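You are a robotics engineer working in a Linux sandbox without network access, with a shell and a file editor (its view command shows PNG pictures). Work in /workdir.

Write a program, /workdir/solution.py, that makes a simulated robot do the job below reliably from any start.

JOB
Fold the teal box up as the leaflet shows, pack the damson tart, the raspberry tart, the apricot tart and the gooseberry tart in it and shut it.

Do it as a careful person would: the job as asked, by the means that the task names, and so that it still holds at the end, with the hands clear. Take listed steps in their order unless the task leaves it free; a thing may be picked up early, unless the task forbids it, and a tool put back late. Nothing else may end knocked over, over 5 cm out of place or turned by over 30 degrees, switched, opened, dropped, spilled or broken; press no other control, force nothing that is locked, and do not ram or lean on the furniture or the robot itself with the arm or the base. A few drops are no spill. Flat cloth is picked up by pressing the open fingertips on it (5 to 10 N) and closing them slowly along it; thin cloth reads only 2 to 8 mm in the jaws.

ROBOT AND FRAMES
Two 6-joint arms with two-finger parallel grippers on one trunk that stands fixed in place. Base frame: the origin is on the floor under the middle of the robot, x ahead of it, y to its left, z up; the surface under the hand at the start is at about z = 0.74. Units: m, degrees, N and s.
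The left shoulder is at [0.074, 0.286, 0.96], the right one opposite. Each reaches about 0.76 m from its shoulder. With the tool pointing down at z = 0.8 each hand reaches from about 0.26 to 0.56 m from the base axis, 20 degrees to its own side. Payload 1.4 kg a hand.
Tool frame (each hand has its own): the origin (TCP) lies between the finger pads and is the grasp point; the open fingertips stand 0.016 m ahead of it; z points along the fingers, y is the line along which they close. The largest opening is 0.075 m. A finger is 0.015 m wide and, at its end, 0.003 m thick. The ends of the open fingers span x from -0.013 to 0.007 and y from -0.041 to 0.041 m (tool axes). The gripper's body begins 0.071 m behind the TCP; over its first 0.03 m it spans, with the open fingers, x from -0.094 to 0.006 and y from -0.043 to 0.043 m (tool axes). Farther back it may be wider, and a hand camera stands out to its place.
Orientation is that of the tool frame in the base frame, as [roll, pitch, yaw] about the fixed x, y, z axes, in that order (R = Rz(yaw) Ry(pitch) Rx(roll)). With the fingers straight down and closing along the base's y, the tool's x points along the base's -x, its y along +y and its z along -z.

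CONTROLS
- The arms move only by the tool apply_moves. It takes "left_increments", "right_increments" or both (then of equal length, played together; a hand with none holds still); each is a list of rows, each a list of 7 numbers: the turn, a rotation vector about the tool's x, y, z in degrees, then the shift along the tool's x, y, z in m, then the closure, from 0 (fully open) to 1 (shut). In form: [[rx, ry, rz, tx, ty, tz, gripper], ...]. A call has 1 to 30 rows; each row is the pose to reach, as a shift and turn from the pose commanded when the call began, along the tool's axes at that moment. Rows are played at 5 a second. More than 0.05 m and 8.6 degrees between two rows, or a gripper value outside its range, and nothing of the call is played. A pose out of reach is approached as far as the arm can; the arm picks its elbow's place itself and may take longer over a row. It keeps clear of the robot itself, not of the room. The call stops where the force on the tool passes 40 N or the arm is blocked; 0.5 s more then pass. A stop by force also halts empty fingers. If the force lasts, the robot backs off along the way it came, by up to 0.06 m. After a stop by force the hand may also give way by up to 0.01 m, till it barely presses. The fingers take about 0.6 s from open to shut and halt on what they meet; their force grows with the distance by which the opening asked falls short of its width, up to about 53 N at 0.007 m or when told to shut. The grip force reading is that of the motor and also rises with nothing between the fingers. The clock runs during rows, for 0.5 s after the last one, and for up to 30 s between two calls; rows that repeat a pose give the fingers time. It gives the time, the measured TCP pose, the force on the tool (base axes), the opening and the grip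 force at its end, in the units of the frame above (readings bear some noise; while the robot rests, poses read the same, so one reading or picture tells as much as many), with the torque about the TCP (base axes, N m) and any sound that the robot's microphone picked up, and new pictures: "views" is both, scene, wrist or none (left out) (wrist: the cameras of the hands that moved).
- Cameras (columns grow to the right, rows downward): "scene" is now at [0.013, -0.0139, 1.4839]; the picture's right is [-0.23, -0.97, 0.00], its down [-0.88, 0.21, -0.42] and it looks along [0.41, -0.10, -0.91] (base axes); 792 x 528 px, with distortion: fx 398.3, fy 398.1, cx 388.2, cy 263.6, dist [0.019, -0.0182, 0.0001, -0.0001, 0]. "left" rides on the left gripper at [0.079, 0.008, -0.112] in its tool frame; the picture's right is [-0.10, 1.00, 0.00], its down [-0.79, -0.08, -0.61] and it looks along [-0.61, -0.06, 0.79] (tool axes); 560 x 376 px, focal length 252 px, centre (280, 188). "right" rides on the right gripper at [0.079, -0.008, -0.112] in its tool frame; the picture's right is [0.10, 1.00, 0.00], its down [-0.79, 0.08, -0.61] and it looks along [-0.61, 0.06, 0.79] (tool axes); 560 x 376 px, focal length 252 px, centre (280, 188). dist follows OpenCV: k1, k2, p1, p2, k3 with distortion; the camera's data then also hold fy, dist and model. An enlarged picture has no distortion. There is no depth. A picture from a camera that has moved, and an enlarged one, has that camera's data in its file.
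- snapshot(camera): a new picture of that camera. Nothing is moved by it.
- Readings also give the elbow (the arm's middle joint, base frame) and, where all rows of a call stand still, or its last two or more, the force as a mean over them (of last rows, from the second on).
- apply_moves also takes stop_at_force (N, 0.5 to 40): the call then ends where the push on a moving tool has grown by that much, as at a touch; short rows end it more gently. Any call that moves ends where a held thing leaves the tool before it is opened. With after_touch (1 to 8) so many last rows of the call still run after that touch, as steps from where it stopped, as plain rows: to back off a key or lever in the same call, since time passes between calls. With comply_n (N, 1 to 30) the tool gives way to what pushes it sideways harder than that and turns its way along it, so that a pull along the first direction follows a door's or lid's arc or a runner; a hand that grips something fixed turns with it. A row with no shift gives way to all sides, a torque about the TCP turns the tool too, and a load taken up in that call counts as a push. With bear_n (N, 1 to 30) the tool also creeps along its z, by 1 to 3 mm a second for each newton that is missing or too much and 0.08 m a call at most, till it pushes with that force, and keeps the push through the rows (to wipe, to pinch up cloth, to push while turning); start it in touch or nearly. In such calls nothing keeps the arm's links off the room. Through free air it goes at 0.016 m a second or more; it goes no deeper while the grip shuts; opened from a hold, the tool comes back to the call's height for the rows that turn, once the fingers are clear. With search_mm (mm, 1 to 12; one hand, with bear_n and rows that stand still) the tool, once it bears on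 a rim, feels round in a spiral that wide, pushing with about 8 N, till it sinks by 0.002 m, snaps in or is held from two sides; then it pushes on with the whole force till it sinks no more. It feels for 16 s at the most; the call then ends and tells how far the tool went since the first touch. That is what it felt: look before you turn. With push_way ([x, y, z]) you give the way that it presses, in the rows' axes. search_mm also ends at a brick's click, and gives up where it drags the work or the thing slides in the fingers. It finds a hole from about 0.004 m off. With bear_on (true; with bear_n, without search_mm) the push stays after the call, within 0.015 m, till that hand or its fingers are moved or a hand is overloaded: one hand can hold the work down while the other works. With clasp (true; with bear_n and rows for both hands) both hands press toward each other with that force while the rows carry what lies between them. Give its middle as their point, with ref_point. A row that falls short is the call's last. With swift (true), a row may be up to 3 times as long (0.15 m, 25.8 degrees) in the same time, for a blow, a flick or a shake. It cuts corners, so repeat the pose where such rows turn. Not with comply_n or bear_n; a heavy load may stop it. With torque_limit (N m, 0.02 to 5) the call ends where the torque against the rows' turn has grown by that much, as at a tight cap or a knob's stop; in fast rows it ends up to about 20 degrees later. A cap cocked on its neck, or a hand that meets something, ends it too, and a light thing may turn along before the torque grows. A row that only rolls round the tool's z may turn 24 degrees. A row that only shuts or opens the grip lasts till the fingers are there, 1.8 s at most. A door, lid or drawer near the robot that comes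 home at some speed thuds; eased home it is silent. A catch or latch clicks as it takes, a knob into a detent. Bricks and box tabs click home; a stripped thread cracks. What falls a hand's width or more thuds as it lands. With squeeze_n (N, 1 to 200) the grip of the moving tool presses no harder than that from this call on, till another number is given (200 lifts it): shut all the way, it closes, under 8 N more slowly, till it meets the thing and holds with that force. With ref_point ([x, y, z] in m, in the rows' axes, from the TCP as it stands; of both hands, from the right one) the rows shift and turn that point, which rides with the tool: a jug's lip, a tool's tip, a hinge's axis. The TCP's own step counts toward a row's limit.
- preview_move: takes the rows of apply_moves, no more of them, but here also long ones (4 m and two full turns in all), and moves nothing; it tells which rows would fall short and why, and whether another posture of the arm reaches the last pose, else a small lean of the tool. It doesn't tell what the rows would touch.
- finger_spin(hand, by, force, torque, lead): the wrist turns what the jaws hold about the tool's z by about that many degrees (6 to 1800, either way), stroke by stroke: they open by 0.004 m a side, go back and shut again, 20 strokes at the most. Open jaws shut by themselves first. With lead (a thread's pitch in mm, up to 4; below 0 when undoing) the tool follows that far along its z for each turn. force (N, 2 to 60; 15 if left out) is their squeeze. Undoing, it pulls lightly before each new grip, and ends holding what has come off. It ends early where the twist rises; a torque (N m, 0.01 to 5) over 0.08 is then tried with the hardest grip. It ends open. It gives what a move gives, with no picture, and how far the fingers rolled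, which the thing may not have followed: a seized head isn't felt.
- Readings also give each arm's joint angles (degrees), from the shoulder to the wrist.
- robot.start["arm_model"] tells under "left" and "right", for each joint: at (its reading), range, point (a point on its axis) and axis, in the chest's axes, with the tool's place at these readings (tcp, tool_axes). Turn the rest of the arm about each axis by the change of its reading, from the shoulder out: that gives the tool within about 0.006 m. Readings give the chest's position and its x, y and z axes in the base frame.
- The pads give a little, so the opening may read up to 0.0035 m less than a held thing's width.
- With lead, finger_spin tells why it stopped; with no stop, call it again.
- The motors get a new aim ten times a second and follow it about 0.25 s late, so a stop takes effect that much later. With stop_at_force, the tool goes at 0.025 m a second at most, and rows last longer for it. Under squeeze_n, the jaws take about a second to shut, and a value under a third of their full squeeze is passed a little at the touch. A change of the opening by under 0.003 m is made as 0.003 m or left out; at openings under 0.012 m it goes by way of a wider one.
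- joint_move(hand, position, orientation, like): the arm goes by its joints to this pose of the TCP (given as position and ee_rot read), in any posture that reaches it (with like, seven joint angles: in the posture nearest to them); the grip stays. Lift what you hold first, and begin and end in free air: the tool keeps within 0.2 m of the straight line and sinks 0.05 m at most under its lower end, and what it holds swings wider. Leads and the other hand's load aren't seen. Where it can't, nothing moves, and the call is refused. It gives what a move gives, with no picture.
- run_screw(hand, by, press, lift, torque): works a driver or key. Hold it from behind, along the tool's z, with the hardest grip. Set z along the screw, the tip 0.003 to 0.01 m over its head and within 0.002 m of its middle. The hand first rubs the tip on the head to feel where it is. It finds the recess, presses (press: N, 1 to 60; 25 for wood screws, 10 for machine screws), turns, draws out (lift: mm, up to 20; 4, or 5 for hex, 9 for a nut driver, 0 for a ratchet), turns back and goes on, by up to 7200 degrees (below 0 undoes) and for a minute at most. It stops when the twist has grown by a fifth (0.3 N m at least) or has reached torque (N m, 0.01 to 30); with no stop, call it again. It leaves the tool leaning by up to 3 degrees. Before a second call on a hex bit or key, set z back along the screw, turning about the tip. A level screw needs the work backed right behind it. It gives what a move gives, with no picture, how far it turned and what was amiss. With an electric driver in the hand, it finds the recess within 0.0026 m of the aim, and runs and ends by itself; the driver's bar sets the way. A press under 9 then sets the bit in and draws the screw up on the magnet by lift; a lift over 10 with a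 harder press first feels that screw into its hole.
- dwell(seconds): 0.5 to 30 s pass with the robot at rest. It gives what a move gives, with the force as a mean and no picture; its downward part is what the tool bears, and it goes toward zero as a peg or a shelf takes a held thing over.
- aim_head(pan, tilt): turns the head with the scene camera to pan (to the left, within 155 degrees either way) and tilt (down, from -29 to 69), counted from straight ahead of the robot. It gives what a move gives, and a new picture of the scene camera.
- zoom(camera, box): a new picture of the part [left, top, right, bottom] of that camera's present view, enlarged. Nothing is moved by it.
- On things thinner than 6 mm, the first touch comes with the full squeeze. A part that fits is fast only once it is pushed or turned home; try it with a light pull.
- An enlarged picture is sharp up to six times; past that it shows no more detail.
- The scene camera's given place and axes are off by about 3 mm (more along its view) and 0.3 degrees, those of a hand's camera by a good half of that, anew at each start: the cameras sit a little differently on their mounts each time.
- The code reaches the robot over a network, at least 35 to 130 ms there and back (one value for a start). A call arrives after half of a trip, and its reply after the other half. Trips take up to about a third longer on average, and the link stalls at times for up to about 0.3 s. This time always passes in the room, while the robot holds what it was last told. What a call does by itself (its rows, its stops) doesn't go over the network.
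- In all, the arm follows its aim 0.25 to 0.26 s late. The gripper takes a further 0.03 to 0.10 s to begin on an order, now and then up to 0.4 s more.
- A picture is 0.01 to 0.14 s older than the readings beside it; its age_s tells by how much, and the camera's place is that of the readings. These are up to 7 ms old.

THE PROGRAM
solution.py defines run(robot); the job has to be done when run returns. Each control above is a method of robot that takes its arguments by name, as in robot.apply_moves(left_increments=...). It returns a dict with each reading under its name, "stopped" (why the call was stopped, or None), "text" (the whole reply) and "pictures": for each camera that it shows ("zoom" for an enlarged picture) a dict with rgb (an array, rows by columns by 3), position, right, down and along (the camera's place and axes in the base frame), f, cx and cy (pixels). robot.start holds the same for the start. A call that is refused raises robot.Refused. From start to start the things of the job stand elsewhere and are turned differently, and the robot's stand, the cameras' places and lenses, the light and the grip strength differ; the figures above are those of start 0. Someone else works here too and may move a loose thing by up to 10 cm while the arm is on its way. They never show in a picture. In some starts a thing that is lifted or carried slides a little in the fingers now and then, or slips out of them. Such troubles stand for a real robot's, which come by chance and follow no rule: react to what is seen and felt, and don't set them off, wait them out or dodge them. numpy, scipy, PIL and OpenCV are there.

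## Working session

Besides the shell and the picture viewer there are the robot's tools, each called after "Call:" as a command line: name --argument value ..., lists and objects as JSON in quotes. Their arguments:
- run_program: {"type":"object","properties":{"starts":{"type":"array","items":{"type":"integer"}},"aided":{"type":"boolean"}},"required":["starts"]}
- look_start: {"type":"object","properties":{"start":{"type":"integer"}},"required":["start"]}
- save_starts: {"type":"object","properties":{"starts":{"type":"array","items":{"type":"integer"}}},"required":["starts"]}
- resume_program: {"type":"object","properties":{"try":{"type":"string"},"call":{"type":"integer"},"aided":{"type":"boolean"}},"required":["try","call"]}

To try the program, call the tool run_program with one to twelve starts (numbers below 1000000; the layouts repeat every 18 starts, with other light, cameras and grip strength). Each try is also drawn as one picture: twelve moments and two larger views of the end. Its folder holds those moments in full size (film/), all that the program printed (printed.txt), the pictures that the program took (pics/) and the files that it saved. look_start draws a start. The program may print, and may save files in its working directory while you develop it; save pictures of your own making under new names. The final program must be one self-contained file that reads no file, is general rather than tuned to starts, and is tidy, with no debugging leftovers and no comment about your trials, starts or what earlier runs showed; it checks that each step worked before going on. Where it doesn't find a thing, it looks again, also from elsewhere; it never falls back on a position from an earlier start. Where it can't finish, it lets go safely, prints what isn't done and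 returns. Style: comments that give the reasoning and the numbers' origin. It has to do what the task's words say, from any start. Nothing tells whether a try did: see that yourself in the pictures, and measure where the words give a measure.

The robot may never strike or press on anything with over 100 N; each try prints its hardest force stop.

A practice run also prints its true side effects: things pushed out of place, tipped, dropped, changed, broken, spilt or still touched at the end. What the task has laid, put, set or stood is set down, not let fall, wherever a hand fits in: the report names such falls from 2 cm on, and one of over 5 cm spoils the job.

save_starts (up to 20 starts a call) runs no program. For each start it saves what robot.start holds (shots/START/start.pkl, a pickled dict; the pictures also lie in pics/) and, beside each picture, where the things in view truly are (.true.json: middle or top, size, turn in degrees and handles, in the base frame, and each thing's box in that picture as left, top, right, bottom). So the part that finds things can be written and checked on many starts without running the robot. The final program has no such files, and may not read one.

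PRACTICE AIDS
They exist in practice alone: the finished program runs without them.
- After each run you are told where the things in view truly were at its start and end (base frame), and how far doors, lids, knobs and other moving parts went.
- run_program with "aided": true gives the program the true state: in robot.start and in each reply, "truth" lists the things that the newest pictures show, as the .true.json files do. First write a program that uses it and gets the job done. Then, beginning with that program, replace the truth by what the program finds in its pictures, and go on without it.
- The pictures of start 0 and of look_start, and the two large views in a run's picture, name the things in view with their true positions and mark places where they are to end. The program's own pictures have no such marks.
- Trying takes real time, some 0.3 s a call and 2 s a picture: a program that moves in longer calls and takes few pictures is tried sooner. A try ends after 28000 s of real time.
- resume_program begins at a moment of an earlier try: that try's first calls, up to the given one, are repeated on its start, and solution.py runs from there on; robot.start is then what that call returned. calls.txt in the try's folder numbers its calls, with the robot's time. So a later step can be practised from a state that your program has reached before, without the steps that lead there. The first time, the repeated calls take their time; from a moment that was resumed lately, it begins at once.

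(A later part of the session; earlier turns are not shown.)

Call:
run_program --starts '[115,114,109,111,116,8]' --aided true

```text
start 115: the program ran to its end; ended at 1653 s after 676 calls; force stops 0; side effects: none; picture: runs/108_start115/film.png
truly, at the start (base frame, m): teal box middle [0.488, 0.114, 0.741], turned -16.0 degrees; damson tart middle [0.429, -0.376, 0.761], turned 12.0 degrees; teal box inside top [0.489, 0.116, 0.743], turned -16.0 degrees; raspberry tart middle [0.511, -0.358, 0.761], turned 35.0 degrees; apricot tart middle [0.41, -0.288, 0.761], turned 58.0 degrees; gooseberry tart middle [0.492, -0.27, 0.761], turned 81.0 degrees; teal box left front ear middle [0.356, 0.035, 0.741], turned to -0.0 degrees (shut 90.0, open 0.0); teal box left side middle [0.387, 0.143, 0.741], turned to 0.0 degrees (shut 90.0, open 0.0); teal box wall top middle [0.45, -0.019, 0.741], turned to -0.0 degrees (shut 90.0, open 0.0); teal box front wall middle [0.458, 0.008, 0.741], turned to -0.0 degrees (shut 90.0, open 0.0); teal box inner wall middle [0.443, -0.045, 0.741], turned to 0.0 degrees (shut 90.0, open 0.0); teal box left back ear middle [0.417, 0.249, 0.741], turned to 0.0 degrees (shut 90.0, open 0.0); teal box right front ear middle [0.559, -0.023, 0.741], turned to -0.0 degrees (shut 90.0, open 0.0); teal box back wall middle [0.518, 0.221, 0.741], turned to -0.0 degrees (shut 90.0, open 0.0); cooling board middle [0.46, -0.323, 0.746], turned 12.0 degrees; teal box right side middle [0.59, 0.085, 0.741], turned to 0.0 degrees (shut 90.0, open 0.0)
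truly, at the end (base frame, m): teal box middle [0.429, 0.103, 0.741], turned 14.0 degrees; damson tart middle [0.455, 0.145, 0.752], turned 27.0 degrees; teal box inside top [0.429, 0.105, 0.743], turned 14.0 degrees; raspberry tart middle [0.473, 0.077, 0.752], turned 19.0 degrees; apricot tart middle [0.387, 0.129, 0.752], turned 72.0 degrees; gooseberry tart middle [0.404, 0.06, 0.752], turned 125.0 degrees
truly, parts that move: teal box left front ear turns from 90 (shut) to 0 (open) degrees: -0 at the start, -0.7 to 148.4 on the way, 89.6 at the end; teal box left side turns from 90 (shut) to 0 (open) degrees: 0 at the start, 0 to 131.5 on the way, 89.2 at the end; teal box wall top turns from 90 (shut) to 0 (open) degrees: -0 at the start, -0 to 97.6 on the way, 83 at the end; teal box front wall turns from 90 (shut) to 0 (open) degrees: -0 at the start, -0 to 91 on the way, 89.4 at the end; teal box inner wall turns from 90 (shut) to 0 (open) degrees: 0 at the start, 0 to 107.5 on the way, 96.1 at the end; teal box left back ear turns from 90 (shut) to 0 (open) degrees: 0 at the start, -1.4 to 149.5 on the way, 89.4 at the end; teal box right front ear turns from 90 (shut) to 0 (open) degrees: -0 at the start, -0.4 to 146.2 on the way, 89.6 at the end; teal box back wall turns from 90 (shut) to 0 (open) degrees: -0 at the start, -1.4 to 90.5 on the way, 87.3 at the end



































































































































































































































































































































































































































































































































































































































































































































































































































































































































































































































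



















































































































































































































































































































































































































































































































































































































































































































































































































































































































































































































































































































































































































































































































































































































































































































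#676 s84 (426 107 14) back=89 lid=95 flap=94

start 114: the program ran to its end; ended at 819 s after 352 calls; force stops 0; side effects: none; picture: runs/108_start114/film.png
truly, at the start (base frame, m): teal box middle [0.347, 0.221, 0.741], turned -36.0 degrees; damson tart middle [0.572, -0.27, 0.761], turned 91.0 degrees; teal box inside top [0.348, 0.222, 0.743], turned -36.0 degrees; raspberry tart middle [0.57, -0.186, 0.761], turned 114.0 degrees; apricot tart middle [0.482, -0.272, 0.761], turned 137.0 degrees; gooseberry tart middle [0.48, -0.188, 0.761], turned 160.0 degrees; teal box front wall middle [0.282, 0.132, 0.741], turned to -0.0 degrees (shut 90.0, open 0.0); teal box right front ear middle [0.366, 0.068, 0.741], turned to -0.0 degrees (shut 90.0, open 0.0); teal box wall top middle [0.265, 0.109, 0.741], turned to -0.0 degrees (shut 90.0, open 0.0); teal box inner wall middle [0.249, 0.088, 0.741], turned to 0.0 degrees (shut 90.0, open 0.0); teal box right side middle [0.432, 0.158, 0.741], turned to 0.0 degrees (shut 90.0, open 0.0); teal box left front ear middle [0.195, 0.193, 0.741], turned to -0.0 degrees (shut 90.0, open 0.0); teal box left side middle [0.262, 0.283, 0.741], turned to 0.0 degrees (shut 90.0, open 0.0); teal box back wall middle [0.413, 0.31, 0.741], turned to -0.0 degrees (shut 90.0, open 0.0); teal box right back ear middle [0.497, 0.247, 0.741], turned to 0.0 degrees (shut 90.0, open 0.0); teal box left back ear middle [0.327, 0.372, 0.741], turned to 0.0 degrees (shut 90.0, open 0.0)
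truly, at the end (base frame, m): teal box middle [0.573, 0.119, 0.742], turned -11.0 degrees; damson tart middle [0.572, -0.27, 0.761], turned 91.0 degrees; teal box inside top [0.573, 0.121, 0.743], turned -11.0 degrees; raspberry tart middle [0.57, -0.186, 0.761], turned 114.0 degrees; apricot tart middle [0.482, -0.272, 0.761], turned 137.0 degrees; gooseberry tart middle [0.48, -0.188, 0.761], turned 160.0 degrees
truly, parts that move: teal box front wall turns from 90 (shut) to 0 (open) degrees: -0 at the start, -0 to 0.5 on the way, 0.3 at the end; teal box right front ear turns from 90 (shut) to 0 (open) degrees: -0 at the start, -0 to 0.1 on the way, 0 at the end; teal box wall top turns from 90 (shut) to 0 (open) degrees: -0 at the start, -0 to 0.1 on the way, 0.1 at the end; teal box inner wall turns from 90 (shut) to 0 (open) degrees: 0 at the start, 0 to 0.1 on the way, 0.1 at the end; teal box right side turns from 90 (shut) to 0 (open) degrees: 0 at the start, 0 to 1.1 on the way, 1.1 at the end; teal box left front ear turns from 90 (shut) to 0 (open) degrees: -0 at the start, -0.5 to -0 on the way, -0.5 at the end; teal box left side turns from 90 (shut) to 0 (open) degrees: 0 at the start, 0 to 36 on the way, 14.6 at the end; teal box back wall turns from 90 (shut) to 0 (open) degrees: -0 at the start, -0.3 to 0.1 on the way, -0 at the end

























































































































































































































































































































































































































































































































































































































































































































































































































































































































































































































































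

















































































































































































































































































































































































































































































































































































































































































































































































































































































































































































































































































































































































































































































































































































































































































































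FAILED raising the sides

start 109: the program ran to its end; ended at 1832 s after 775 calls; force stops 5, the hardest at 54 N; side effects: none; picture: runs/108_start109/film.png
truly, at the start (base frame, m): teal box middle [0.476, 0.154, 0.741], turned -13.0 degrees; damson tart middle [0.311, -0.085, 0.761], turned -101.0 degrees; teal box inside top [0.476, 0.156, 0.743], turned -13.0 degrees; raspberry tart middle [0.295, -0.167, 0.761], turned -78.0 degrees; apricot tart middle [0.4, -0.103, 0.761], turned -55.0 degrees; gooseberry tart middle [0.383, -0.185, 0.761], turned -32.0 degrees; teal box left front ear middle [0.348, 0.067, 0.741], turned to -0.0 degrees (shut 90.0, open 0.0); teal box left side middle [0.373, 0.177, 0.741], turned to 0.0 degrees (shut 90.0, open 0.0); cooling board middle [0.347, -0.135, 0.746], turned -101.0 degrees; teal box front wall middle [0.451, 0.046, 0.741], turned to -0.0 degrees (shut 90.0, open 0.0); teal box wall top middle [0.445, 0.019, 0.741], turned to -0.0 degrees (shut 90.0, open 0.0); teal box inner wall middle [0.44, -0.007, 0.741], turned to 0.0 degrees (shut 90.0, open 0.0); teal box left back ear middle [0.397, 0.285, 0.741], turned to 0.0 degrees (shut 90.0, open 0.0); teal box back wall middle [0.5, 0.262, 0.741], turned to -0.0 degrees (shut 90.0, open 0.0); teal box right front ear middle [0.554, 0.021, 0.741], turned to -0.0 degrees (shut 90.0, open 0.0); teal box right side middle [0.579, 0.131, 0.741], turned to 0.0 degrees (shut 90.0, open 0.0)
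truly, at the end (base frame, m): teal box middle [0.397, 0.217, 0.742], turned 15.0 degrees; damson tart middle [0.311, -0.085, 0.761], turned -101.0 degrees; teal box inside top [0.396, 0.218, 0.743], turned 15.0 degrees; raspberry tart middle [0.295, -0.167, 0.761], turned -78.0 degrees; apricot tart middle [0.4, -0.103, 0.761], turned -55.0 degrees; gooseberry tart middle [0.383, -0.185, 0.761], turned -32.0 degrees; teal box lid flap middle [0.314, 0.523, 0.742], turned to 0.0 degrees (shut 90.0, open 0.0); teal box left lid wing middle [0.247, 0.403, 0.742], turned to 0.6 degrees (shut 90.0, open 0.0); teal box lid middle [0.34, 0.425, 0.741], turned to 0.2 degrees (shut 90.0, open 0.0); teal box right lid wing middle [0.431, 0.453, 0.742], turned to 0.4 degrees (shut 90.0, open 0.0); teal box left back ear middle [0.284, 0.3, 0.765], turned to 0.0 degrees (shut 90.0, open 0.0)
truly, parts that move: teal box left front ear turns from 90 (shut) to 0 (open) degrees: -0 at the start, -0.3 to 147.1 on the way, 86.9 at the end; teal box left side turns from 90 (shut) to 0 (open) degrees: 0 at the start, 0 to 132.3 on the way, 77.8 at the end; teal box front wall turns from 90 (shut) to 0 (open) degrees: -0 at the start, -0 to 91.4 on the way, 52.5 at the end; teal box wall top turns from 90 (shut) to 0 (open) degrees: -0 at the start, -3.7 to 87.3 on the way, 23.6 at the end; teal box inner wall turns from 90 (shut) to 0 (open) degrees: 0 at the start, 0 to 134.5 on the way, 76.4 at the end; teal box left back ear turns from 90 (shut) to 0 (open) degrees: 0 at the start, 0 to 0 on the way, 0 at the end; teal box back wall turns from 90 (shut) to 0 (open) degrees: -0 at the start, -1.1 to 1.7 on the way, -0.2 at the end; teal box right front ear turns from 90 (shut) to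 0 (open) degrees: -0 at the start, -0.2 to 145.4 on the way, 85.8 at the end


















































































































































































































































































































































































































































































































































































































































































































































































































































































































































































































































































































































































































































































































































































































































































































































































































































































































































































































































































































































































































































































































































































































































































































































































































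














































































































































FAILED rolling the front wall over

start 111: the program ran to its end; ended at 1884 s after 741 calls; force stops 1, the hardest at 40 N; side effects: none; picture: runs/108_start111/film.png
truly, at the start (base frame, m): teal box middle [0.518, 0.296, 0.741], turned -12.0 degrees; damson tart middle [0.49, -0.148, 0.761], turned 27.0 degrees; raspberry tart middle [0.564, -0.11, 0.761], turned 50.0 degrees; apricot tart middle [0.449, -0.067, 0.761], turned 73.0 degrees; gooseberry tart middle [0.524, -0.029, 0.761], turned 96.0 degrees; teal box left front ear middle [0.391, 0.209, 0.741], turned to -0.0 degrees (shut 90.0, open 0.0); teal box left side middle [0.415, 0.319, 0.741], turned to 0.0 degrees (shut 90.0, open 0.0); teal box inner wall middle [0.483, 0.135, 0.741], turned to 0.0 degrees (shut 90.0, open 0.0); teal box wall top middle [0.489, 0.161, 0.741], turned to -0.0 degrees (shut 90.0, open 0.0); teal box front wall middle [0.495, 0.188, 0.741], turned to -0.0 degrees (shut 90.0, open 0.0); teal box left back ear middle [0.438, 0.426, 0.741], turned to 0.0 degrees (shut 90.0, open 0.0); teal box right front ear middle [0.597, 0.164, 0.741], turned to -0.0 degrees (shut 90.0, open 0.0); cooling board middle [0.507, -0.088, 0.746], turned 27.0 degrees; teal box back wall middle [0.541, 0.405, 0.741], turned to -0.0 degrees (shut 90.0, open 0.0); teal box right side middle [0.621, 0.274, 0.741], turned to 0.0 degrees (shut 90.0, open 0.0)
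truly, at the end (base frame, m): teal box middle [0.425, 0.111, 0.741], turned 15.0 degrees; damson tart middle [0.449, 0.154, 0.752], turned 42.0 degrees; teal box inside top [0.424, 0.113, 0.743], turned 15.0 degrees; apricot tart middle [0.38, 0.134, 0.752], turned 88.0 degrees
truly, parts that move: teal box left front ear turns from 90 (shut) to 0 (open) degrees: -0 at the start, -1.1 to 148.6 on the way, 89.6 at the end; teal box left side turns from 90 (shut) to 0 (open) degrees: 0 at the start, 0 to 131.1 on the way, 89.6 at the end; teal box inner wall turns from 90 (shut) to 0 (open) degrees: 0 at the start, 0 to 107.6 on the way, 97.2 at the end; teal box wall top turns from 90 (shut) to 0 (open) degrees: -0 at the start, -0 to 96.3 on the way, 81.9 at the end; teal box front wall turns from 90 (shut) to 0 (open) degrees: -0 at the start, -0 to 91.1 on the way, 89.5 at the end; teal box left back ear turns from 90 (shut) to 0 (open) degrees: 0 at the start, -0.2 to 149.5 on the way, 89.4 at the end; teal box right front ear turns from 90 (shut) to 0 (open) degrees: -0 at the start, -0 to 149.5 on the way, 89.6 at the end; teal box back wall turns from 90 (shut) to 0 (open) degrees: -0 at the start, -1.7 to 90.5 on the way, 87.5 at the end







































































































































































































































































































































































































































































































































































































































































































































































































































































































































































































































































































































































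















































































































































































































































































































































































































































































































































































































































































































































































































































































































































































































































































































































































































































































































































































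#741 s96 (419 118 15) back=90 lid=93 flap=86

start 116: the program ran to its end; ended at 1727 s after 721 calls; force stops 1, the hardest at 40 N; side effects: none; picture: runs/108_start116/film.png
truly, at the start (base frame, m): teal box middle [0.388, 0.035, 0.741], turned -2.0 degrees; damson tart middle [0.526, -0.325, 0.761], turned -32.0 degrees; teal box inside top [0.388, 0.037, 0.743], turned -2.0 degrees; raspberry tart middle [0.598, -0.369, 0.761], turned -9.0 degrees; apricot tart middle [0.574, -0.248, 0.761], turned 14.0 degrees; gooseberry tart middle [0.645, -0.293, 0.761], turned 37.0 degrees; teal box left side middle [0.282, 0.039, 0.741], turned to 0.0 degrees (shut 90.0, open 0.0); teal box left back ear middle [0.286, 0.149, 0.741], turned to 0.0 degrees (shut 90.0, open 0.0); teal box left front ear middle [0.278, -0.074, 0.741], turned to -0.0 degrees (shut 90.0, open 0.0); teal box back wall middle [0.391, 0.146, 0.741], turned to -0.0 degrees (shut 90.0, open 0.0); teal box front wall middle [0.384, -0.076, 0.741], turned to -0.0 degrees (shut 90.0, open 0.0); teal box wall top middle [0.383, -0.103, 0.741], turned to -0.0 degrees (shut 90.0, open 0.0); teal box left lid wing middle [0.3, 0.258, 0.741], turned to 0.0 degrees (shut 90.0, open 0.0); teal box inner wall middle [0.382, -0.13, 0.741], turned to 0.0 degrees (shut 90.0, open 0.0); teal box right side middle [0.493, 0.031, 0.741], turned to 0.0 degrees (shut 90.0, open 0.0); teal box lid middle [0.395, 0.251, 0.741], turned to 0.0 degrees (shut 90.0, open 0.0)
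truly, at the end (base frame, m): teal box middle [0.388, 0.226, 0.742], turned 5.0 degrees; damson tart middle [0.526, -0.325, 0.761], turned -32.0 degrees; teal box inside top [0.388, 0.228, 0.743], turned 5.0 degrees; raspberry tart middle [0.598, -0.369, 0.761], turned -9.0 degrees; apricot tart middle [0.574, -0.248, 0.761], turned 14.0 degrees; gooseberry tart middle [0.645, -0.293, 0.761], turned 37.0 degrees; teal box lid flap middle [0.361, 0.542, 0.742], turned to 0.1 degrees (shut 90.0, open 0.0); teal box left lid wing middle [0.274, 0.436, 0.742], turned to 0.5 degrees (shut 90.0, open 0.0); teal box lid middle [0.37, 0.441, 0.741], turned to 0.2 degrees (shut 90.0, open 0.0); teal box left back ear middle [0.292, 0.328, 0.765], turned to -0.1 degrees (shut 90.0, open 0.0); teal box right lid wing middle [0.465, 0.453, 0.742], turned to 0.4 degrees (shut 90.0, open 0.0)
truly, parts that move: teal box left side turns from 90 (shut) to 0 (open) degrees: 0 at the start, 0 to 132.2 on the way, 77.8 at the end; teal box left back ear turns from 90 (shut) to 0 (open) degrees: 0 at the start, -0.1 to 0 on the way, -0.1 at the end; teal box left front ear turns from 90 (shut) to 0 (open) degrees: -0 at the start, -1.1 to 148.8 on the way, 87.8 at the end; teal box back wall turns from 90 (shut) to 0 (open) degrees: -0 at the start, -0.9 to 1.8 on the way, -0.3 at the end; teal box front wall turns from 90 (shut) to 0 (open) degrees: -0 at the start, -0 to 91.4 on the way, 52.4 at the end; teal box wall top turns from 90 (shut) to 0 (open) degrees: -0 at the start, -3.6 to 89.6 on the way, 22.5 at the end; teal box left lid wing turns from 90 (shut) to 0 (open) degrees: 0 at the start, 0 to 0.5 on the way, 0.5 at the end; teal box inner wall turns from 90 (shut) to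 0 (open) degrees: 0 at the start, 0 to 140.8 on the way, 79.7 at the end






















































































































































































































































































































































































































































































































































































































































































































































































































































































































































































































































































































































































































































































































































































































































































































































































































































































































































































































































































































































































































































































































































































































































































































































































































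










































































































































FAILED rolling the front wall over

start 8: the program ran to its end; ended at 1587 s after 646 calls; force stops 0; side effects: none; picture: runs/108_start8/film.png
truly, at the start (base frame, m): teal box middle [0.388, 0.035, 0.741], turned -2.0 degrees; damson tart middle [0.526, -0.325, 0.761], turned -32.0 degrees; teal box inside top [0.388, 0.037, 0.743], turned -2.0 degrees; raspberry tart middle [0.598, -0.369, 0.761], turned -9.0 degrees; apricot tart middle [0.574, -0.248, 0.761], turned 14.0 degrees; gooseberry tart middle [0.645, -0.293, 0.761], turned 37.0 degrees; teal box left side middle [0.282, 0.039, 0.741], turned to 0.0 degrees (shut 90.0, open 0.0); teal box left front ear middle [0.278, -0.074, 0.741], turned to -0.0 degrees (shut 90.0, open 0.0); teal box left back ear middle [0.286, 0.149, 0.741], turned to 0.0 degrees (shut 90.0, open 0.0); teal box front wall middle [0.384, -0.076, 0.741], turned to -0.0 degrees (shut 90.0, open 0.0); teal box wall top middle [0.383, -0.103, 0.741], turned to -0.0 degrees (shut 90.0, open 0.0); teal box back wall middle [0.391, 0.146, 0.741], turned to -0.0 degrees (shut 90.0, open 0.0); teal box inner wall middle [0.382, -0.13, 0.741], turned to 0.0 degrees (shut 90.0, open 0.0); teal box right side middle [0.493, 0.031, 0.741], turned to 0.0 degrees (shut 90.0, open 0.0); teal box right front ear middle [0.489, -0.081, 0.741], turned to -0.0 degrees (shut 90.0, open 0.0); teal box left lid wing middle [0.3, 0.258, 0.741], turned to 0.0 degrees (shut 90.0, open 0.0)
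truly, at the end (base frame, m): teal box middle [0.423, 0.126, 0.741], turned 14.0 degrees; damson tart middle [0.45, 0.17, 0.752], turned -17.0 degrees; raspberry tart middle [0.384, 0.152, 0.752], turned 5.0 degrees
truly, parts that move: teal box left side turns from 90 (shut) to 0 (open) degrees: 0 at the start, 0 to 132.3 on the way, 89.6 at the end; teal box left front ear turns from 90 (shut) to 0 (open) degrees: -0 at the start, -0.8 to 150 on the way, 89.6 at the end; teal box left back ear turns from 90 (shut) to 0 (open) degrees: 0 at the start, -0.2 to 149.4 on the way, 89.4 at the end; teal box front wall turns from 90 (shut) to 0 (open) degrees: -0 at the start, -0 to 91 on the way, 89.4 at the end; teal box wall top turns from 90 (shut) to 0 (open) degrees: -0 at the start, -0 to 97.4 on the way, 86.2 at the end; teal box back wall turns from 90 (shut) to 0 (open) degrees: -0 at the start, -1.1 to 90.5 on the way, 87.5 at the end; teal box inner wall turns from 90 (shut) to 0 (open) degrees: 0 at the start, 0 to 105.5 on the way, 92.9 at the end; teal box right side turns from 90 (shut) to 0 (open) degrees: 0 at the start, 0 to 133.6 on the way, 89.6 at the end

















































































































































































































































































































































































































































































































































































































































































































































































































































































































































































































































































































































































































































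





































































































































































































































































































































































































































































































































































































































































































































































































































































































































































































































































































































































































































































































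#646 s96 (423 128 14) back=88 lid=96 flap=90
```

```bash
cd /workdir; for s in 109 116; do echo "=== $s"; awk '/== rolling/{f=1} f' runs/108_start$s/printed.txt | grep -v '^$' | sed 's/    roll_front://; s/  */ /g' | head -62 | cut -c1-150; done
```

```text
=== 109
== rolling the front wall over
 ->(360 220 10)
 handle:l at [-87.3 0.6 23.1] e [-0.6 0.6 -0.7] F [-1. -0. 0.] o8.7 g0 
 handle:l at [-86.5 1.4 23.4] e [ 0.2 1.4 -0.4] F [-3. 1. 5.] o2.2 g31 sideL=80 
 handle:l at [-86.3 1. 23.7] e [-0.8 1. -0.4] F [-3. 1. 2.] o2.2 g31 
 handle:l at [-64.7 -71.1 22.9] e [-0. 1.2 -1.2] F [-2. 4. 2.] o2.2 g31 
 handle:l at [-64.7 -71.7 23. ] e [-0. 0.7 -1. ] F [-1. 2. 1.] o2.2 g32 
 handle:l at [-64.6 -71.6 23.1] e [ 0.1 0.8 -0.9] F [-0. -0. 1.] o42.2 g0 sideL=78 
 handle:l at [-72.5 -72.6 61. ] e [-0.9 0.2 -2.4] F [ 1. 1. -2.] o42.2 g0 
#339 s94 (359 221 10)
 roll_front l8 r6
l at [-86.8 60.5 24.4] e [-0.5 0.5 0.5] F [-1. -1. 4.] o30.4 g0 
l at [-86.8 60.3 24.5] e [-0.5 0.3 0.6] F [ 0. 0. -0.] o2.2 g51 
l at [-81.8 66.9 56.1] e [-0.3 2.5 0.4] F [-1. -1. -3.] o2.2 g32 back=2 lid=1 sideL=85 
r at [ 1.2 -166.1 15.8] e [ 1.2 -2.1 -0.2] F [-2. -3. 3.] o0.0 g34 
l at [-83.1 62.1 24.4] e [-1.6 2.1 -0. ] F [-1. 2. 10.] o2.2 g31 front=14 top=8 inner=6 back=0 lid=-0 sideR=89 sideL=90 
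r at [ -0.5 -165.9 46. ] e [-0.5 -1.9 -4. ] F [ 0. -0. -4.] o0.0 g33 front=24 
r at [ -0.8 -148.5 67.8] e [-0.8 -0.5 -2.2] F [-1. -2. -4.] o0.0 g33 front=40 fearL=86 
r at [ -1.1 -117.6 76.7] e [-1.1 2.4 0.7] F [-5. -6. 1.] o0.0 g33 front=60 fearL=88 
r at [ -2.4 -82.1 86. ] e [-2.4 7.9 6. ] F [-6. -5. 2.] o45.3 g0 front=86 sideR=66 fearR=88 fearL=89 
r at [ -4.6 -67.6 78.8] e [-4.6 2.4 -0.2] F [-7. -9. 4.] o45.3 g0 front=91 top=17 inner=12 fearR=97 fearL=93 
r at [ -5.1 -54.2 67.6] e [-5.1 0.8 -1.4] F [-3. -5. 5.] o45.3 g0 top=45 sideR=70 fearR=109 fearL=97 
r at [ -4.7 -43.3 49.7] e [-4.7 2.7 -0.3] F [ -7. -10. 7.] o45.3 g0 top=80 sideR=89 fearR=121 fearL=110 
r at [ -4.7 -42.5 43.8] e [-4.7 1.5 10.8] F [-6. -9. 19.] o45.0 g0 top=82 inner=14 sideR=92 fearL=108 
r at [ -3.6 -48. 35.8] e [-3.6 2. 18.8] F [-8. -6. 29.] o39.1 g5 
r at [ -3.2 -55.8 33.1] e [-3.2 4.2 28.1] F [-6. 0. 38.] o37.2 g26 inner=16 
 STOP #360 row 1 (right hand): force 43 N o2.2/39.1 g31.2/11.5
r at [ -0.3 -65. 44.2] e [0. 0. 0.] F [-6. -8. 13.] o39.1 g12 top=84 inner=13 fearL=104 
 STOP #361 row 6 (right hand): force 53 N o2.2/33.5 g31.9/11.4
r at [ 0.9 -68. 45.2] e [0. 0. 0.] F [-4. -6. 15.] o33.5 g11 top=86 inner=11 fearR=116 fearL=99 
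 STOP #362 row 6 (right hand): force 50 N o2.2/0.9 g32.0/3.7
r at [ 6.5 -74.3 49.5] e [0. 0. 0.] F [-5. -4. 14.] o0.9 g4 top=87 inner=2 sideR=89 fearR=106 fearL=90 
r at [ 7.2 -72.5 49.7] e [0.7 1.8 0.2] F [-1. 1. 15.] o14.3 g0 front=88 inner=5 fearR=104 
 STOP #364 row 6 (right hand): force 43 N o2.2/14.9 g31.4/0.8
r at [ 7.6 -70.8 49.7] e [0. 0. 0.] F [-6. -6. 14.] o14.9 g1 front=90 top=85 fearR=105 
r at [ 8.1 -73.6 49.8] e [ 0.6 -2.8 0. ] F [-5. -4. 13.] o0.0 g5 top=87 inner=2 fearR=102 fearL=92 
 STOP #366 row 6 (right hand): force 54 N o2.2/0.0 g31.9/0.1
r at [ 9.7 -74.2 49.7] e [0. 0. 0.] F [-7. -6. 15.] o0.0 g0 top=86 fearR=99 
r at [ 10.1 -74.4 49.7] e [ 0.4 -0.2 0. ] F [-1. 1. 15.] o5.6 g0 inner=3 
r at [ -3. -47.3 85.7] e [ -3. -1.3 -14.3] F [-0. -1. -2.] o75.0 g0 front=52 top=52 inner=16 sideR=79 fearR=86 fearL=87 
l at [-79.2 64. 25.7] e [2.3 4. 1.3] F [ 1. 0. -3.] o2.2 g31 
l at [-79. 63.2 26.3] e [2.5 3.2 1.9] F [ 1. 0. -2.] o30.4 g0 sideL=78 
l at [-77.7 64.2 70.1] e [3.8 4.2 0.7] F [ 0. -2. -4.] o30.4 g0 
#379 s83 (361 226 11) front=53 top=43 inner=26 bearR=5
 roll_front l8 r5
l at [-87. 59.2 23.8] e [-0.7 -0.8 -0.1] F [1. 2. 3.] o30.4 g0 inner=16 sideR=79 bearR=-0 
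l at [-86.4 59.5 24.1] e [-0.1 -0.5 0.2] F [-4. -0. 1.] o2.2 g31 
l at [-80.2 59.5 25.2] e [ 1.3 -0.5 0.8] F [-4. -1. 1.] o2.2 g31 sideL=89 
r at [ -1.3 -152.7 60.2] e [-1.3 2.3 0.2] F [ 1. -1. 2.] o75.0 g0 top=52 sideR=68 
l at [-80.7 60.2 24.1] e [ 0.8 0.2 -0.3] F [-3. -1. 3.] o2.2 g31 sideR=89 
r at [ -0.8 -92.6 63.6] e [-0.8 0.4 0.6] F [-3. -3. 2.] o75.0 g0 front=63 top=56 sideR=79 bearR=5 
r at [ -0.6 -65.6 72.7] e [-0.6 2.4 2.7] F [-6. -5. 3.] o75.0 g0 front=74 top=58 
r at [ -4. -34.2 82.4] e [-4. 0.8 1.4] F [-4. -5. 0.] o75.0 g0 front=80 top=52 fearR=87 
r at [ -6.5 -61. 57.3] e [ -6.5 -6. -11.7] F [-5. -7. -1.] o53.0 g25 front=59 top=66 inner=29 fearR=86 
r at [ -6.1 -47.8 46.2] e [-6.1 -1.8 -3.8] F [ -8. -11. 9.] o52.4 g28 front=73 top=63 inner=34 sideR=80 fearR=101 
r at [ -5.3 -40. 34.1] e [-5.3 4. 1.1] F [-8. -8. 10.] o52.4 g27 front=87 inner=37 sideR=88 fearR=121 
r at [ -2.4 -45.2 27.5] e [-2.4 4.8 10.5] F [-0. 3. 17.] o51.8 g28 front=89 inner=42 sideR=92 fearR=123 
r at [ -1.8 -51.9 23.7] e [-1.8 8.1 18.7] F [-10. -1. 25.] o50.2 g27 top=47 inner=61 fearR=122 
r at [ -0.9 -62.4 22.9] e [-0.9 11.6 17.9] F [-6. 4. 21.] o45.9 g26 front=87 top=22 inner=92 fearR=114 
r at [ -0.6 -70.8 19.9] e [-0.6 11.2 13.3] F [-8. -7. 16.] o40.9 g37 front=83 top=-2 inner=123 fearR=100 
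r at [ 1.4 -71.7 17.4] e [ 1.4 10.3 10.9] F [-8. -5. 11.] o39.1 g43 inner=128 fearR=95 fearL=92 
r at [ 2.3 -71.4 13.8] e [ 2.3 10.6 7.3] F [-2. 2. 6.] o36.0 g47 front=86 top=-4 inner=134 fearR=91 fearL=89 
=== 116
== rolling the front wall over
 roll_front l8 r4
l at [-86.8 60.5 24.6] e [-0.3 0.5 0.7] F [-2. -1. 1.] o29.4 g0 
l at [-86.9 60.3 24.6] e [-0.3 0.3 0.7] F [ 0. -0. 0.] o2.4 g30 
l at [-81.7 66. 55.8] e [-0.2 1.6 0.2] F [-3. -2. 0.] o2.4 g29 back=2 lid=1 sideL=85 
r at [ -0.1 -167.7 13.6] e [-0.1 -3.7 -2.4] F [-2. -3. 4.] o0.0 g44 
l at [-82.7 61. 24.8] e [-1.2 1. 0.4] F [0. 2. 8.] o2.4 g29 front=15 top=8 inner=7 back=0 lid=0 sideR=89 sideL=90 
r at [ -0.5 -167.2 46.1] e [-0.5 -3.2 -3.9] F [ 1. -0. -4.] o0.0 g44 front=25 
r at [ -1.4 -149.2 68.5] e [-1.4 -1.2 -1.5] F [ 1. -1. -3.] o0.0 g44 front=41 fearL=87 
r at [ -2.2 -119.7 76.8] e [-2.2 0.3 0.8] F [-3. -6. 1.] o0.0 g44 front=61 
r at [ -3.1 -82.8 87.4] e [-3.1 7.2 7.4] F [-3. -5. 2.] o45.4 g0 front=87 sideR=78 fearR=89 fearL=89 
r at [ -4.8 -67.4 80.1] e [-4.8 2.6 1.1] F [-2. -7. 2.] o45.2 g0 front=91 top=18 inner=13 fearR=93 fearL=93 
r at [ -5. -53.5 67.3] e [-5. 1.5 -1.7] F [-4. -8. 6.] o45.4 g0 top=43 inner=16 sideR=80 fearR=98 fearL=100 
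r at [ -3.7 -41.3 49.7] e [-3.7 4.7 -0.3] F [-4. -9. 6.] o45.4 g0 top=61 inner=30 sideR=84 fearR=100 fearL=106 
r at [ -2.5 -38.8 31.7] e [-2.5 5.2 -1.3] F [-4. -7. 5.] o45.6 g0 inner=56 sideR=86 fearR=94 fearL=95 
r at [ -1. -47.1 18.1] e [-1. 2.9 1.1] F [-1. -4. 5.] o37.9 g0 top=76 inner=62 sideR=88 fearR=93 fearL=90 
r at [ 1.6 -58.9 6.2] e [1.6 1.1 1.2] F [-5. -9. 4.] o27.9 g2 front=89 top=90 inner=67 sideR=89 fearR=90 
r at [ 1.6 -71.4 6.3] e [1.6 2.6 1.3] F [-2. -3. -1.] o14.6 g12 top=72 inner=101 
r at [ -2.1 -86.4 6.6] e [-2.1 -4.4 -0.8] F [-2. -8. 1.] o8.7 g32 top=70 inner=110 
r at [ -1.5 -83.7 7.9] e [-1.5 -1.7 0.5] F [-3. -6. -0.] o15.0 g2 inner=102 
r at [ -1. -77. 14.] e [-1. -1. -2.4] F [ 4. 7. -3.] o15.0 g1 sideL=92 
r at [ -1.4 -78.4 13.9] e [-1.4 -2.4 -2.6] F [ 5. 7. -1.] o8.7 g37 inner=109 
r at [ 0.6 -86.2 10.6] e [ 0.6 -3.2 1.2] F [ 2. 4. -0.] o8.7 g37 sideL=90 
r at [ -0.2 -84.6 11.2] e [-0.2 -1.6 1.8] F [-2. -3. 1.] o15.6 g0 top=70 
r at [ -0.5 -47.1 98. ] e [-0.5 -1.1 -2. ] F [ 3. 6. -2.] o75.0 g0 front=52 top=44 inner=63 sideR=79 fearR=88 fearL=88 
l at [-81.8 57.7 25. ] e [-0.3 -2.3 0.6] F [-3. -1. 1.] o2.4 g29 
l at [-81.7 58.9 25. ] e [-0.2 -1.1 0.6] F [ 3. 1. -0.] o30.4 g0 sideL=78 
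l at [-82.3 58.9 68.7] e [-0.8 -1.1 -0.7] F [-0. 0. -4.] o30.4 g0 
#329 s98 (364 242 4) front=53 top=64 inner=46
 roll_front l8 r4
l at [-86.9 60.4 24.7] e [-0.6 0.4 0.8] F [-1. -0. 3.] o30.4 g0 front=52 inner=63 fearL=88 
l at [-86.8 60.6 24.1] e [-0.5 0.6 0.2] F [ 1. 1. -0.] o2.4 g29 
l at [-81.7 60.5 24.3] e [-0.2 0.5 -0.1] F [-3. -1. 1.] o2.4 g30 sideL=90 
r at [ -1.1 -154.5 59.7] e [-1.1 0.5 -0.3] F [-1. -1. 2.] o75.0 g0 top=44 fearR=88 
l at [-81.8 61.1 23.9] e [-0.3 1.1 -0.5] F [-1. 0. 5.] o2.4 g29 sideR=89 
r at [ -0.5 -93.2 63.9] e [-0.5 -0.2 0.9] F [-1. -3. -1.] o75.0 g0 sideR=79 
r at [ -0.6 -65.4 72.9] e [-0.6 2.6 2.9] F [-3. -3. 1.] o75.0 g0 
r at [ -2.8 -34.8 80.4] e [-2.8 0.2 -0.6] F [ 1. 1. -1.] o75.0 g0 front=78 top=39 inner=58 fearR=97 fearL=89 
r at [ -8.7 -58.4 57.1] e [ -8.7 -3.4 -11.9] F [ 2. -1. 0.] o49.3 g16 front=66 top=24 inner=80 fearR=86 
 STOP #343 row 6 (right hand): the held thing left the tool o2.4/45.6 g29.8/0.4
r at [ -7.1 -70.7 38.3] e [0. 0. 0.] F [-0. -0. 1.] o45.6 g0 front=76 top=32 inner=84 sideR=86 fearR=91 
r at [ -7.7 -43.5 26.5] e [-7.7 0.5 -6.5] F [-3. -7. 1.] o45.1 g2 front=84 top=34 inner=92 fearR=89 
 STOP #345 row 2 (right hand): the held thing left the tool o2.4/37.7 g29.8/1.1
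r at [ -4.2 -68.8 12.7] e [0. 0. 0.] F [-0. 1. 1.] o37.7 g1 front=87 top=40 inner=99 
r at [ -1.6 -58.9 4.2] e [-1.6 1.1 -0.8] F [0. 2. 2.] o26.2 g2 front=89 top=48 inner=108 
r at [ -0.9 -72.5 3.6] e [-0.9 1.5 -1.4] F [-5. -7. -0.] o13.3 g2 front=90 top=56 inner=118 
r at [ -2.4 -84.1 5.4] e [-2.4 -2.1 -2.1] F [ 2. 2. -1.] o8.5 g32 top=60 inner=119 
r at [ -2.5 -81.9 6. ] e [-2.5 0.1 -1.5] F [-1. -2. -1.] o15.0 g2 top=57 inner=115 
r at [ -2.1 -75.4 12.7] e [-2.1 0.6 -3.7] F [-0. 0. -3.] o14.8 g1 sideL=92 
r at [ -2.1 -77.1 13.3] e [-2.1 -1.1 -3.2] F [-2. -3. 0.] o8.3 g40 top=59 inner=120 
r at [ -1.3 -83.8 8.3] e [-1.3 -0.8 -1.1] F [ -6. -11. -0.] o8.3 g40 top=60 
r at [ -0.3 -81.4 9.3] e [-0.3 1.6 -0.1] F [2. 6. 1.] o15.6 g1 top=58 inner=113 sideL=90 
r at [ -0.2 -46.5 98. ] e [-0.2 -0.5 -2. ] F [ 1. -0. -3.] o75.0 g0 front=52 top=29 inner=71 sideR=79 fearR=88 fearL=88 
l at [-80.5 58.4 25.3] e [ 1. -1.6 0.9] F [-3. 2. 1.] o2.4 g30 
l at [-80.9 58.9 25.7] e [ 0.6 -1.1 1.3] F [-0. -0. -0.] o30.4 g0 sideL=78 
l at [-81.7 58.8 69.7] e [-0.2 -1.2 0.3] F [ 0. 1. -3.] o30.4 g0 
#364 s97 (366 241 4) top=58 inner=42
 roll_front l8 r4
l at [-86.4 60.3 24.3] e [-0. 0.3 0.4] F [-1. -1. 2.] o30.4 g0 inner=71 fearL=88 
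l at [-86.4 60.3 24.4] e [-0. 0.3 0.5] F [ 1. 0. -0.] o2.4 g30 
l at [-81.4 59.8 24.4] e [ 0.1 -0.2 0. ] F [-4. -0. 1.] o2.4 g30 sideL=90 
r at [ 0. -155.6 59.6] e [ 0. -0.6 -0.4] F [-1. -1. 3.] o75.0 g0 top=29 fearR=88 
```

```bash
cd /workdir; for s in 115 111 8; do echo "=== $s"; awk '/== rolling/{f=1} /== bear/{f=0} f' runs/108_start$s/printed.txt | grep -v '^$' | grep -v ':l at' | sed 's/    roll_front://; s/  */ /g; s/\. / /g; s/\.\]/]/g' | sed '/-16[0-9]\|-14[0-9]/d' | head -42 | cut -c1-150; done
```

```text
=== 115
== rolling the front wall over
 roll_front l8 r4
r at [ -1.9 -119.9 76.1] e [-1.9 0.1 0.1] F [-3 -5 0] o0.0 g42 front=60 fearL=88 
r at [ -2.3 -83.3 86.9] e [-2.3 6.7 6.9] F [-3 -5 2] o45.0 g0 front=87 sideR=78 fearR=89 fearL=89 
r at [ -3.8 -67.2 80.2] e [-3.8 2.8 1.2] F [-4 -8 3] o45.0 g0 front=91 top=19 inner=13 fearR=93 fearL=93 
r at [ -4.3 -53.2 67.2] e [-4.3 1.8 -1.8] F [ 1 -5 2] o45.0 g0 top=48 inner=14 sideR=80 fearR=99 fearL=101 
r at [ -3.4 -41.8 48.7] e [-3.4 4.2 -1.3] F [-4 -7 5] o45.0 g0 top=80 sideR=88 fearR=104 
r at [ -1.6 -39.6 32.9] e [-1.6 4.4 -0.1] F [-5 -9 6] o45.0 g0 top=77 inner=39 sideR=91 fearR=100 fearL=100 
r at [ -1 -47.9 17.8] e [-1 2.1 0.8] F [-2 0 5] o36.7 g2 top=98 inner=41 fearR=92 fearL=90 
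r at [ 2.4 -58.9 8.1] e [2.4 1.1 3.1] F [-5 -7 4] o27.5 g2 inner=58 
r at [ 2.6 -70.4 9.5] e [2.6 3.6 4.5] F [3 7 2] o16.5 g15 top=74 inner=95 sideR=88 fearR=90 
r at [ -0 -84.4 8.7] e [-0 -2.4 1.2] F [-3 -7 3] o8.8 g32 top=73 inner=108 
r at [ 0.8 -82.9 8.5] e [ 0.8 -0.9 1 ] F [-3 -5 2] o14.7 g0 top=74 inner=105 
r at [ -0.1 -76.3 14.4] e [-0.1 -0.3 -2 ] F [ 4 5 -1] o14.7 g0 
r at [ -0.1 -76.7 14.5] e [-0.1 -0.7 -2 ] F [-2 -4 1] o8.8 g31 top=76 
r at [ 2.1 -85.8 12.5] e [ 2.1 -2.8 3 ] F [0 3 5] o8.8 g31 top=79 inner=101 
r at [ 0.8 -84.1 10.1] e [ 0.8 -1.1 0.7] F [-3 -7 1] o15.8 g0 inner=100 
r at [ -0.3 -46.4 96.8] e [-0.3 -0.4 -3.2] F [-0 -1 -1] o75.0 g0 
#341 s98 (368 245 2) front=90
 lock_front l8
#351 s98 (367 245 2) clicks 2
=== 111
== rolling the front wall over
 roll_front l8 r4
r at [ 1.4 -170.3 13.3] e [ 1.4 -6.3 -2.7] F [-2 -4 2] o0.0 g44 
r at [ 0.5 -150.3 68.1] e [ 0.5 -2.3 -1.9] F [ 1 -1 -4] o0.0 g43 front=38 fearL=87 
r at [ 0.2 -120.8 75.8] e [ 0.2 -0.8 -0.2] F [-3 -5 1] o0.0 g44 front=58 
r at [ -1.3 -84.3 85.7] e [-1.3 5.7 5.7] F [-4 -8 3] o45.4 g0 front=86 sideR=79 fearR=89 fearL=89 
r at [ -1.6 -68 80.7] e [-1.6 2 1.7] F [-3 -8 3] o45.0 g0 front=91 top=17 inner=12 fearR=93 fearL=93 
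r at [ -1.6 -55.3 67.9] e [-1.6 -0.3 -1.1] F [-2 -9 6] o45.4 g0 top=44 inner=14 sideR=80 fearR=98 fearL=103 
r at [ -0.7 -40 52 ] e [-0.7 6 2 ] F [-4 -8 7] o45.7 g2 top=62 inner=30 sideR=85 fearR=99 fearL=105 
r at [ -0.3 -38 30.6] e [-0.3 6 -2.4] F [ -4 -10 3] o45.4 g0 top=67 inner=56 sideR=87 fearR=94 fearL=93 
r at [ 1.5 -46.9 18.5] e [1.5 3.1 1.5] F [ 0 -0 4] o36.7 g2 top=82 inner=58 sideR=89 fearR=93 fearL=90 
r at [ 3.5 -57.4 5.8] e [3.5 2.6 0.8] F [-4 -7 2] o28.1 g2 front=89 top=96 inner=60 sideR=90 fearR=90 
r at [ 3.4 -68.2 6.3] e [3.4 5.8 1.3] F [-2 -1 1] o20.2 g13 top=82 inner=84 sideR=89 
r at [ -0.1 -85.5 7 ] e [-0.1 -3.5 -1 ] F [-4 -9 1] o8.6 g32 front=90 top=73 inner=108 
r at [ 0.8 -84.1 7.7] e [ 0.8 -2.1 -0.3] F [-1 -4 1] o14.8 g0 inner=106 
r at [ 1.2 -77.2 15.1] e [ 1.2 -1.2 -2 ] F [ 1 1 -1] o14.8 g0 
r at [ 1.4 -78.1 15.7] e [ 1.4 -2.1 -1.3] F [1 2 0] o8.6 g30 
r at [ 4 -86.6 13.3] e [ 4 -3.6 3.3] F [-5 -8 4] o8.6 g31 top=80 inner=101 CLICK
r at [ 2.4 -85 10.9] e [ 2.4 -2 0.8] F [1 2 0] o15.8 g0 
r at [ 2.5 -47.9 97.4] e [ 2.5 -1.9 -2.6] F [ 0 1 -1] o74.9 g0 
#389 s96 (364 261 4) front=90 clicks 2
 lock_front l8
#399 s95 (364 261 4)
=== 8
== rolling the front wall over
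 roll_front l8 r4
r at [ -1.5 -121.3 75.4] e [-1.5 -1.3 -0.6] F [-3 -5 -0] o0.0 g43 front=58 sideL=90 
r at [ -1.9 -83 86.3] e [-1.9 7 6.3] F [-3 -6 2] o44.4 g0 front=86 sideR=78 fearR=88 fearL=89 
r at [ -3 -65.2 80.1] e [-3 4.8 1.1] F [-3 -7 3] o44.4 g0 front=91 top=18 inner=12 fearR=93 fearL=94 
r at [ -3.7 -53.4 70 ] e [-3.7 1.6 1 ] F [-2 -7 5] o44.4 g0 top=41 inner=14 sideR=79 fearR=98 fearL=99 
r at [ -3.2 -41.8 48.8] e [-3.2 4.2 -1.2] F [-2 -6 5] o44.4 g0 top=81 inner=12 sideR=89 fearR=104 fearL=101 
r at [ -1 -35.7 36.2] e [-1 8.3 3.2] F [2 4 7] o44.4 g0 top=80 inner=33 sideR=91 fearR=102 fearL=100 
r at [ 0.5 -43.9 20.1] e [0.5 6.1 3.1] F [2 3 5] o38.1 g1 top=97 inner=38 sideR=90 fearR=92 fearL=90 
r at [ 3 -56.2 9.4] e [3 3.8 4.4] F [1 6 4] o26.2 g2 inner=59 
r at [ 2.8 -66.5 9.7] e [2.8 7.5 4.7] F [-5 -9 3] o19.6 g18 top=83 inner=82 sideR=89 fearR=90 
r at [ -0.2 -83.2 9.9] e [-0.2 -1.2 2.5] F [-3 -7 4] o8.8 g31 front=90 top=75 inner=106 
r at [ -0.1 -83.6 7.4] e [-0.1 -1.6 -0 ] F [-2 -0 0] o14.7 g0 inner=104 
r at [ 1 -77 15] e [ 1 -1 -1.4] F [ 2 3 -2] o14.7 g0 
r at [ -0.2 -76.3 16.1] e [-0.2 -0.3 -0.3] F [ 2 3 -0] o8.8 g28 
r at [ 2.1 -83.8 13.5] e [ 2.1 -0.8 4.1] F [-2 -3 1] o8.8 g29 top=80 inner=101 CLICK
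r at [ -0.3 -83 11.1] e [-0.3 0 1.7] F [-0 -0 2] o15.7 g0 
r at [ 1.4 -46.4 98.4] e [ 1.4 -0.4 -1.6] F [-2 -1 -1] o74.9 g0 
#332 s97 (366 241 3) front=90 clicks 2
 lock_front l8
#342 s97 (366 241 3)
```

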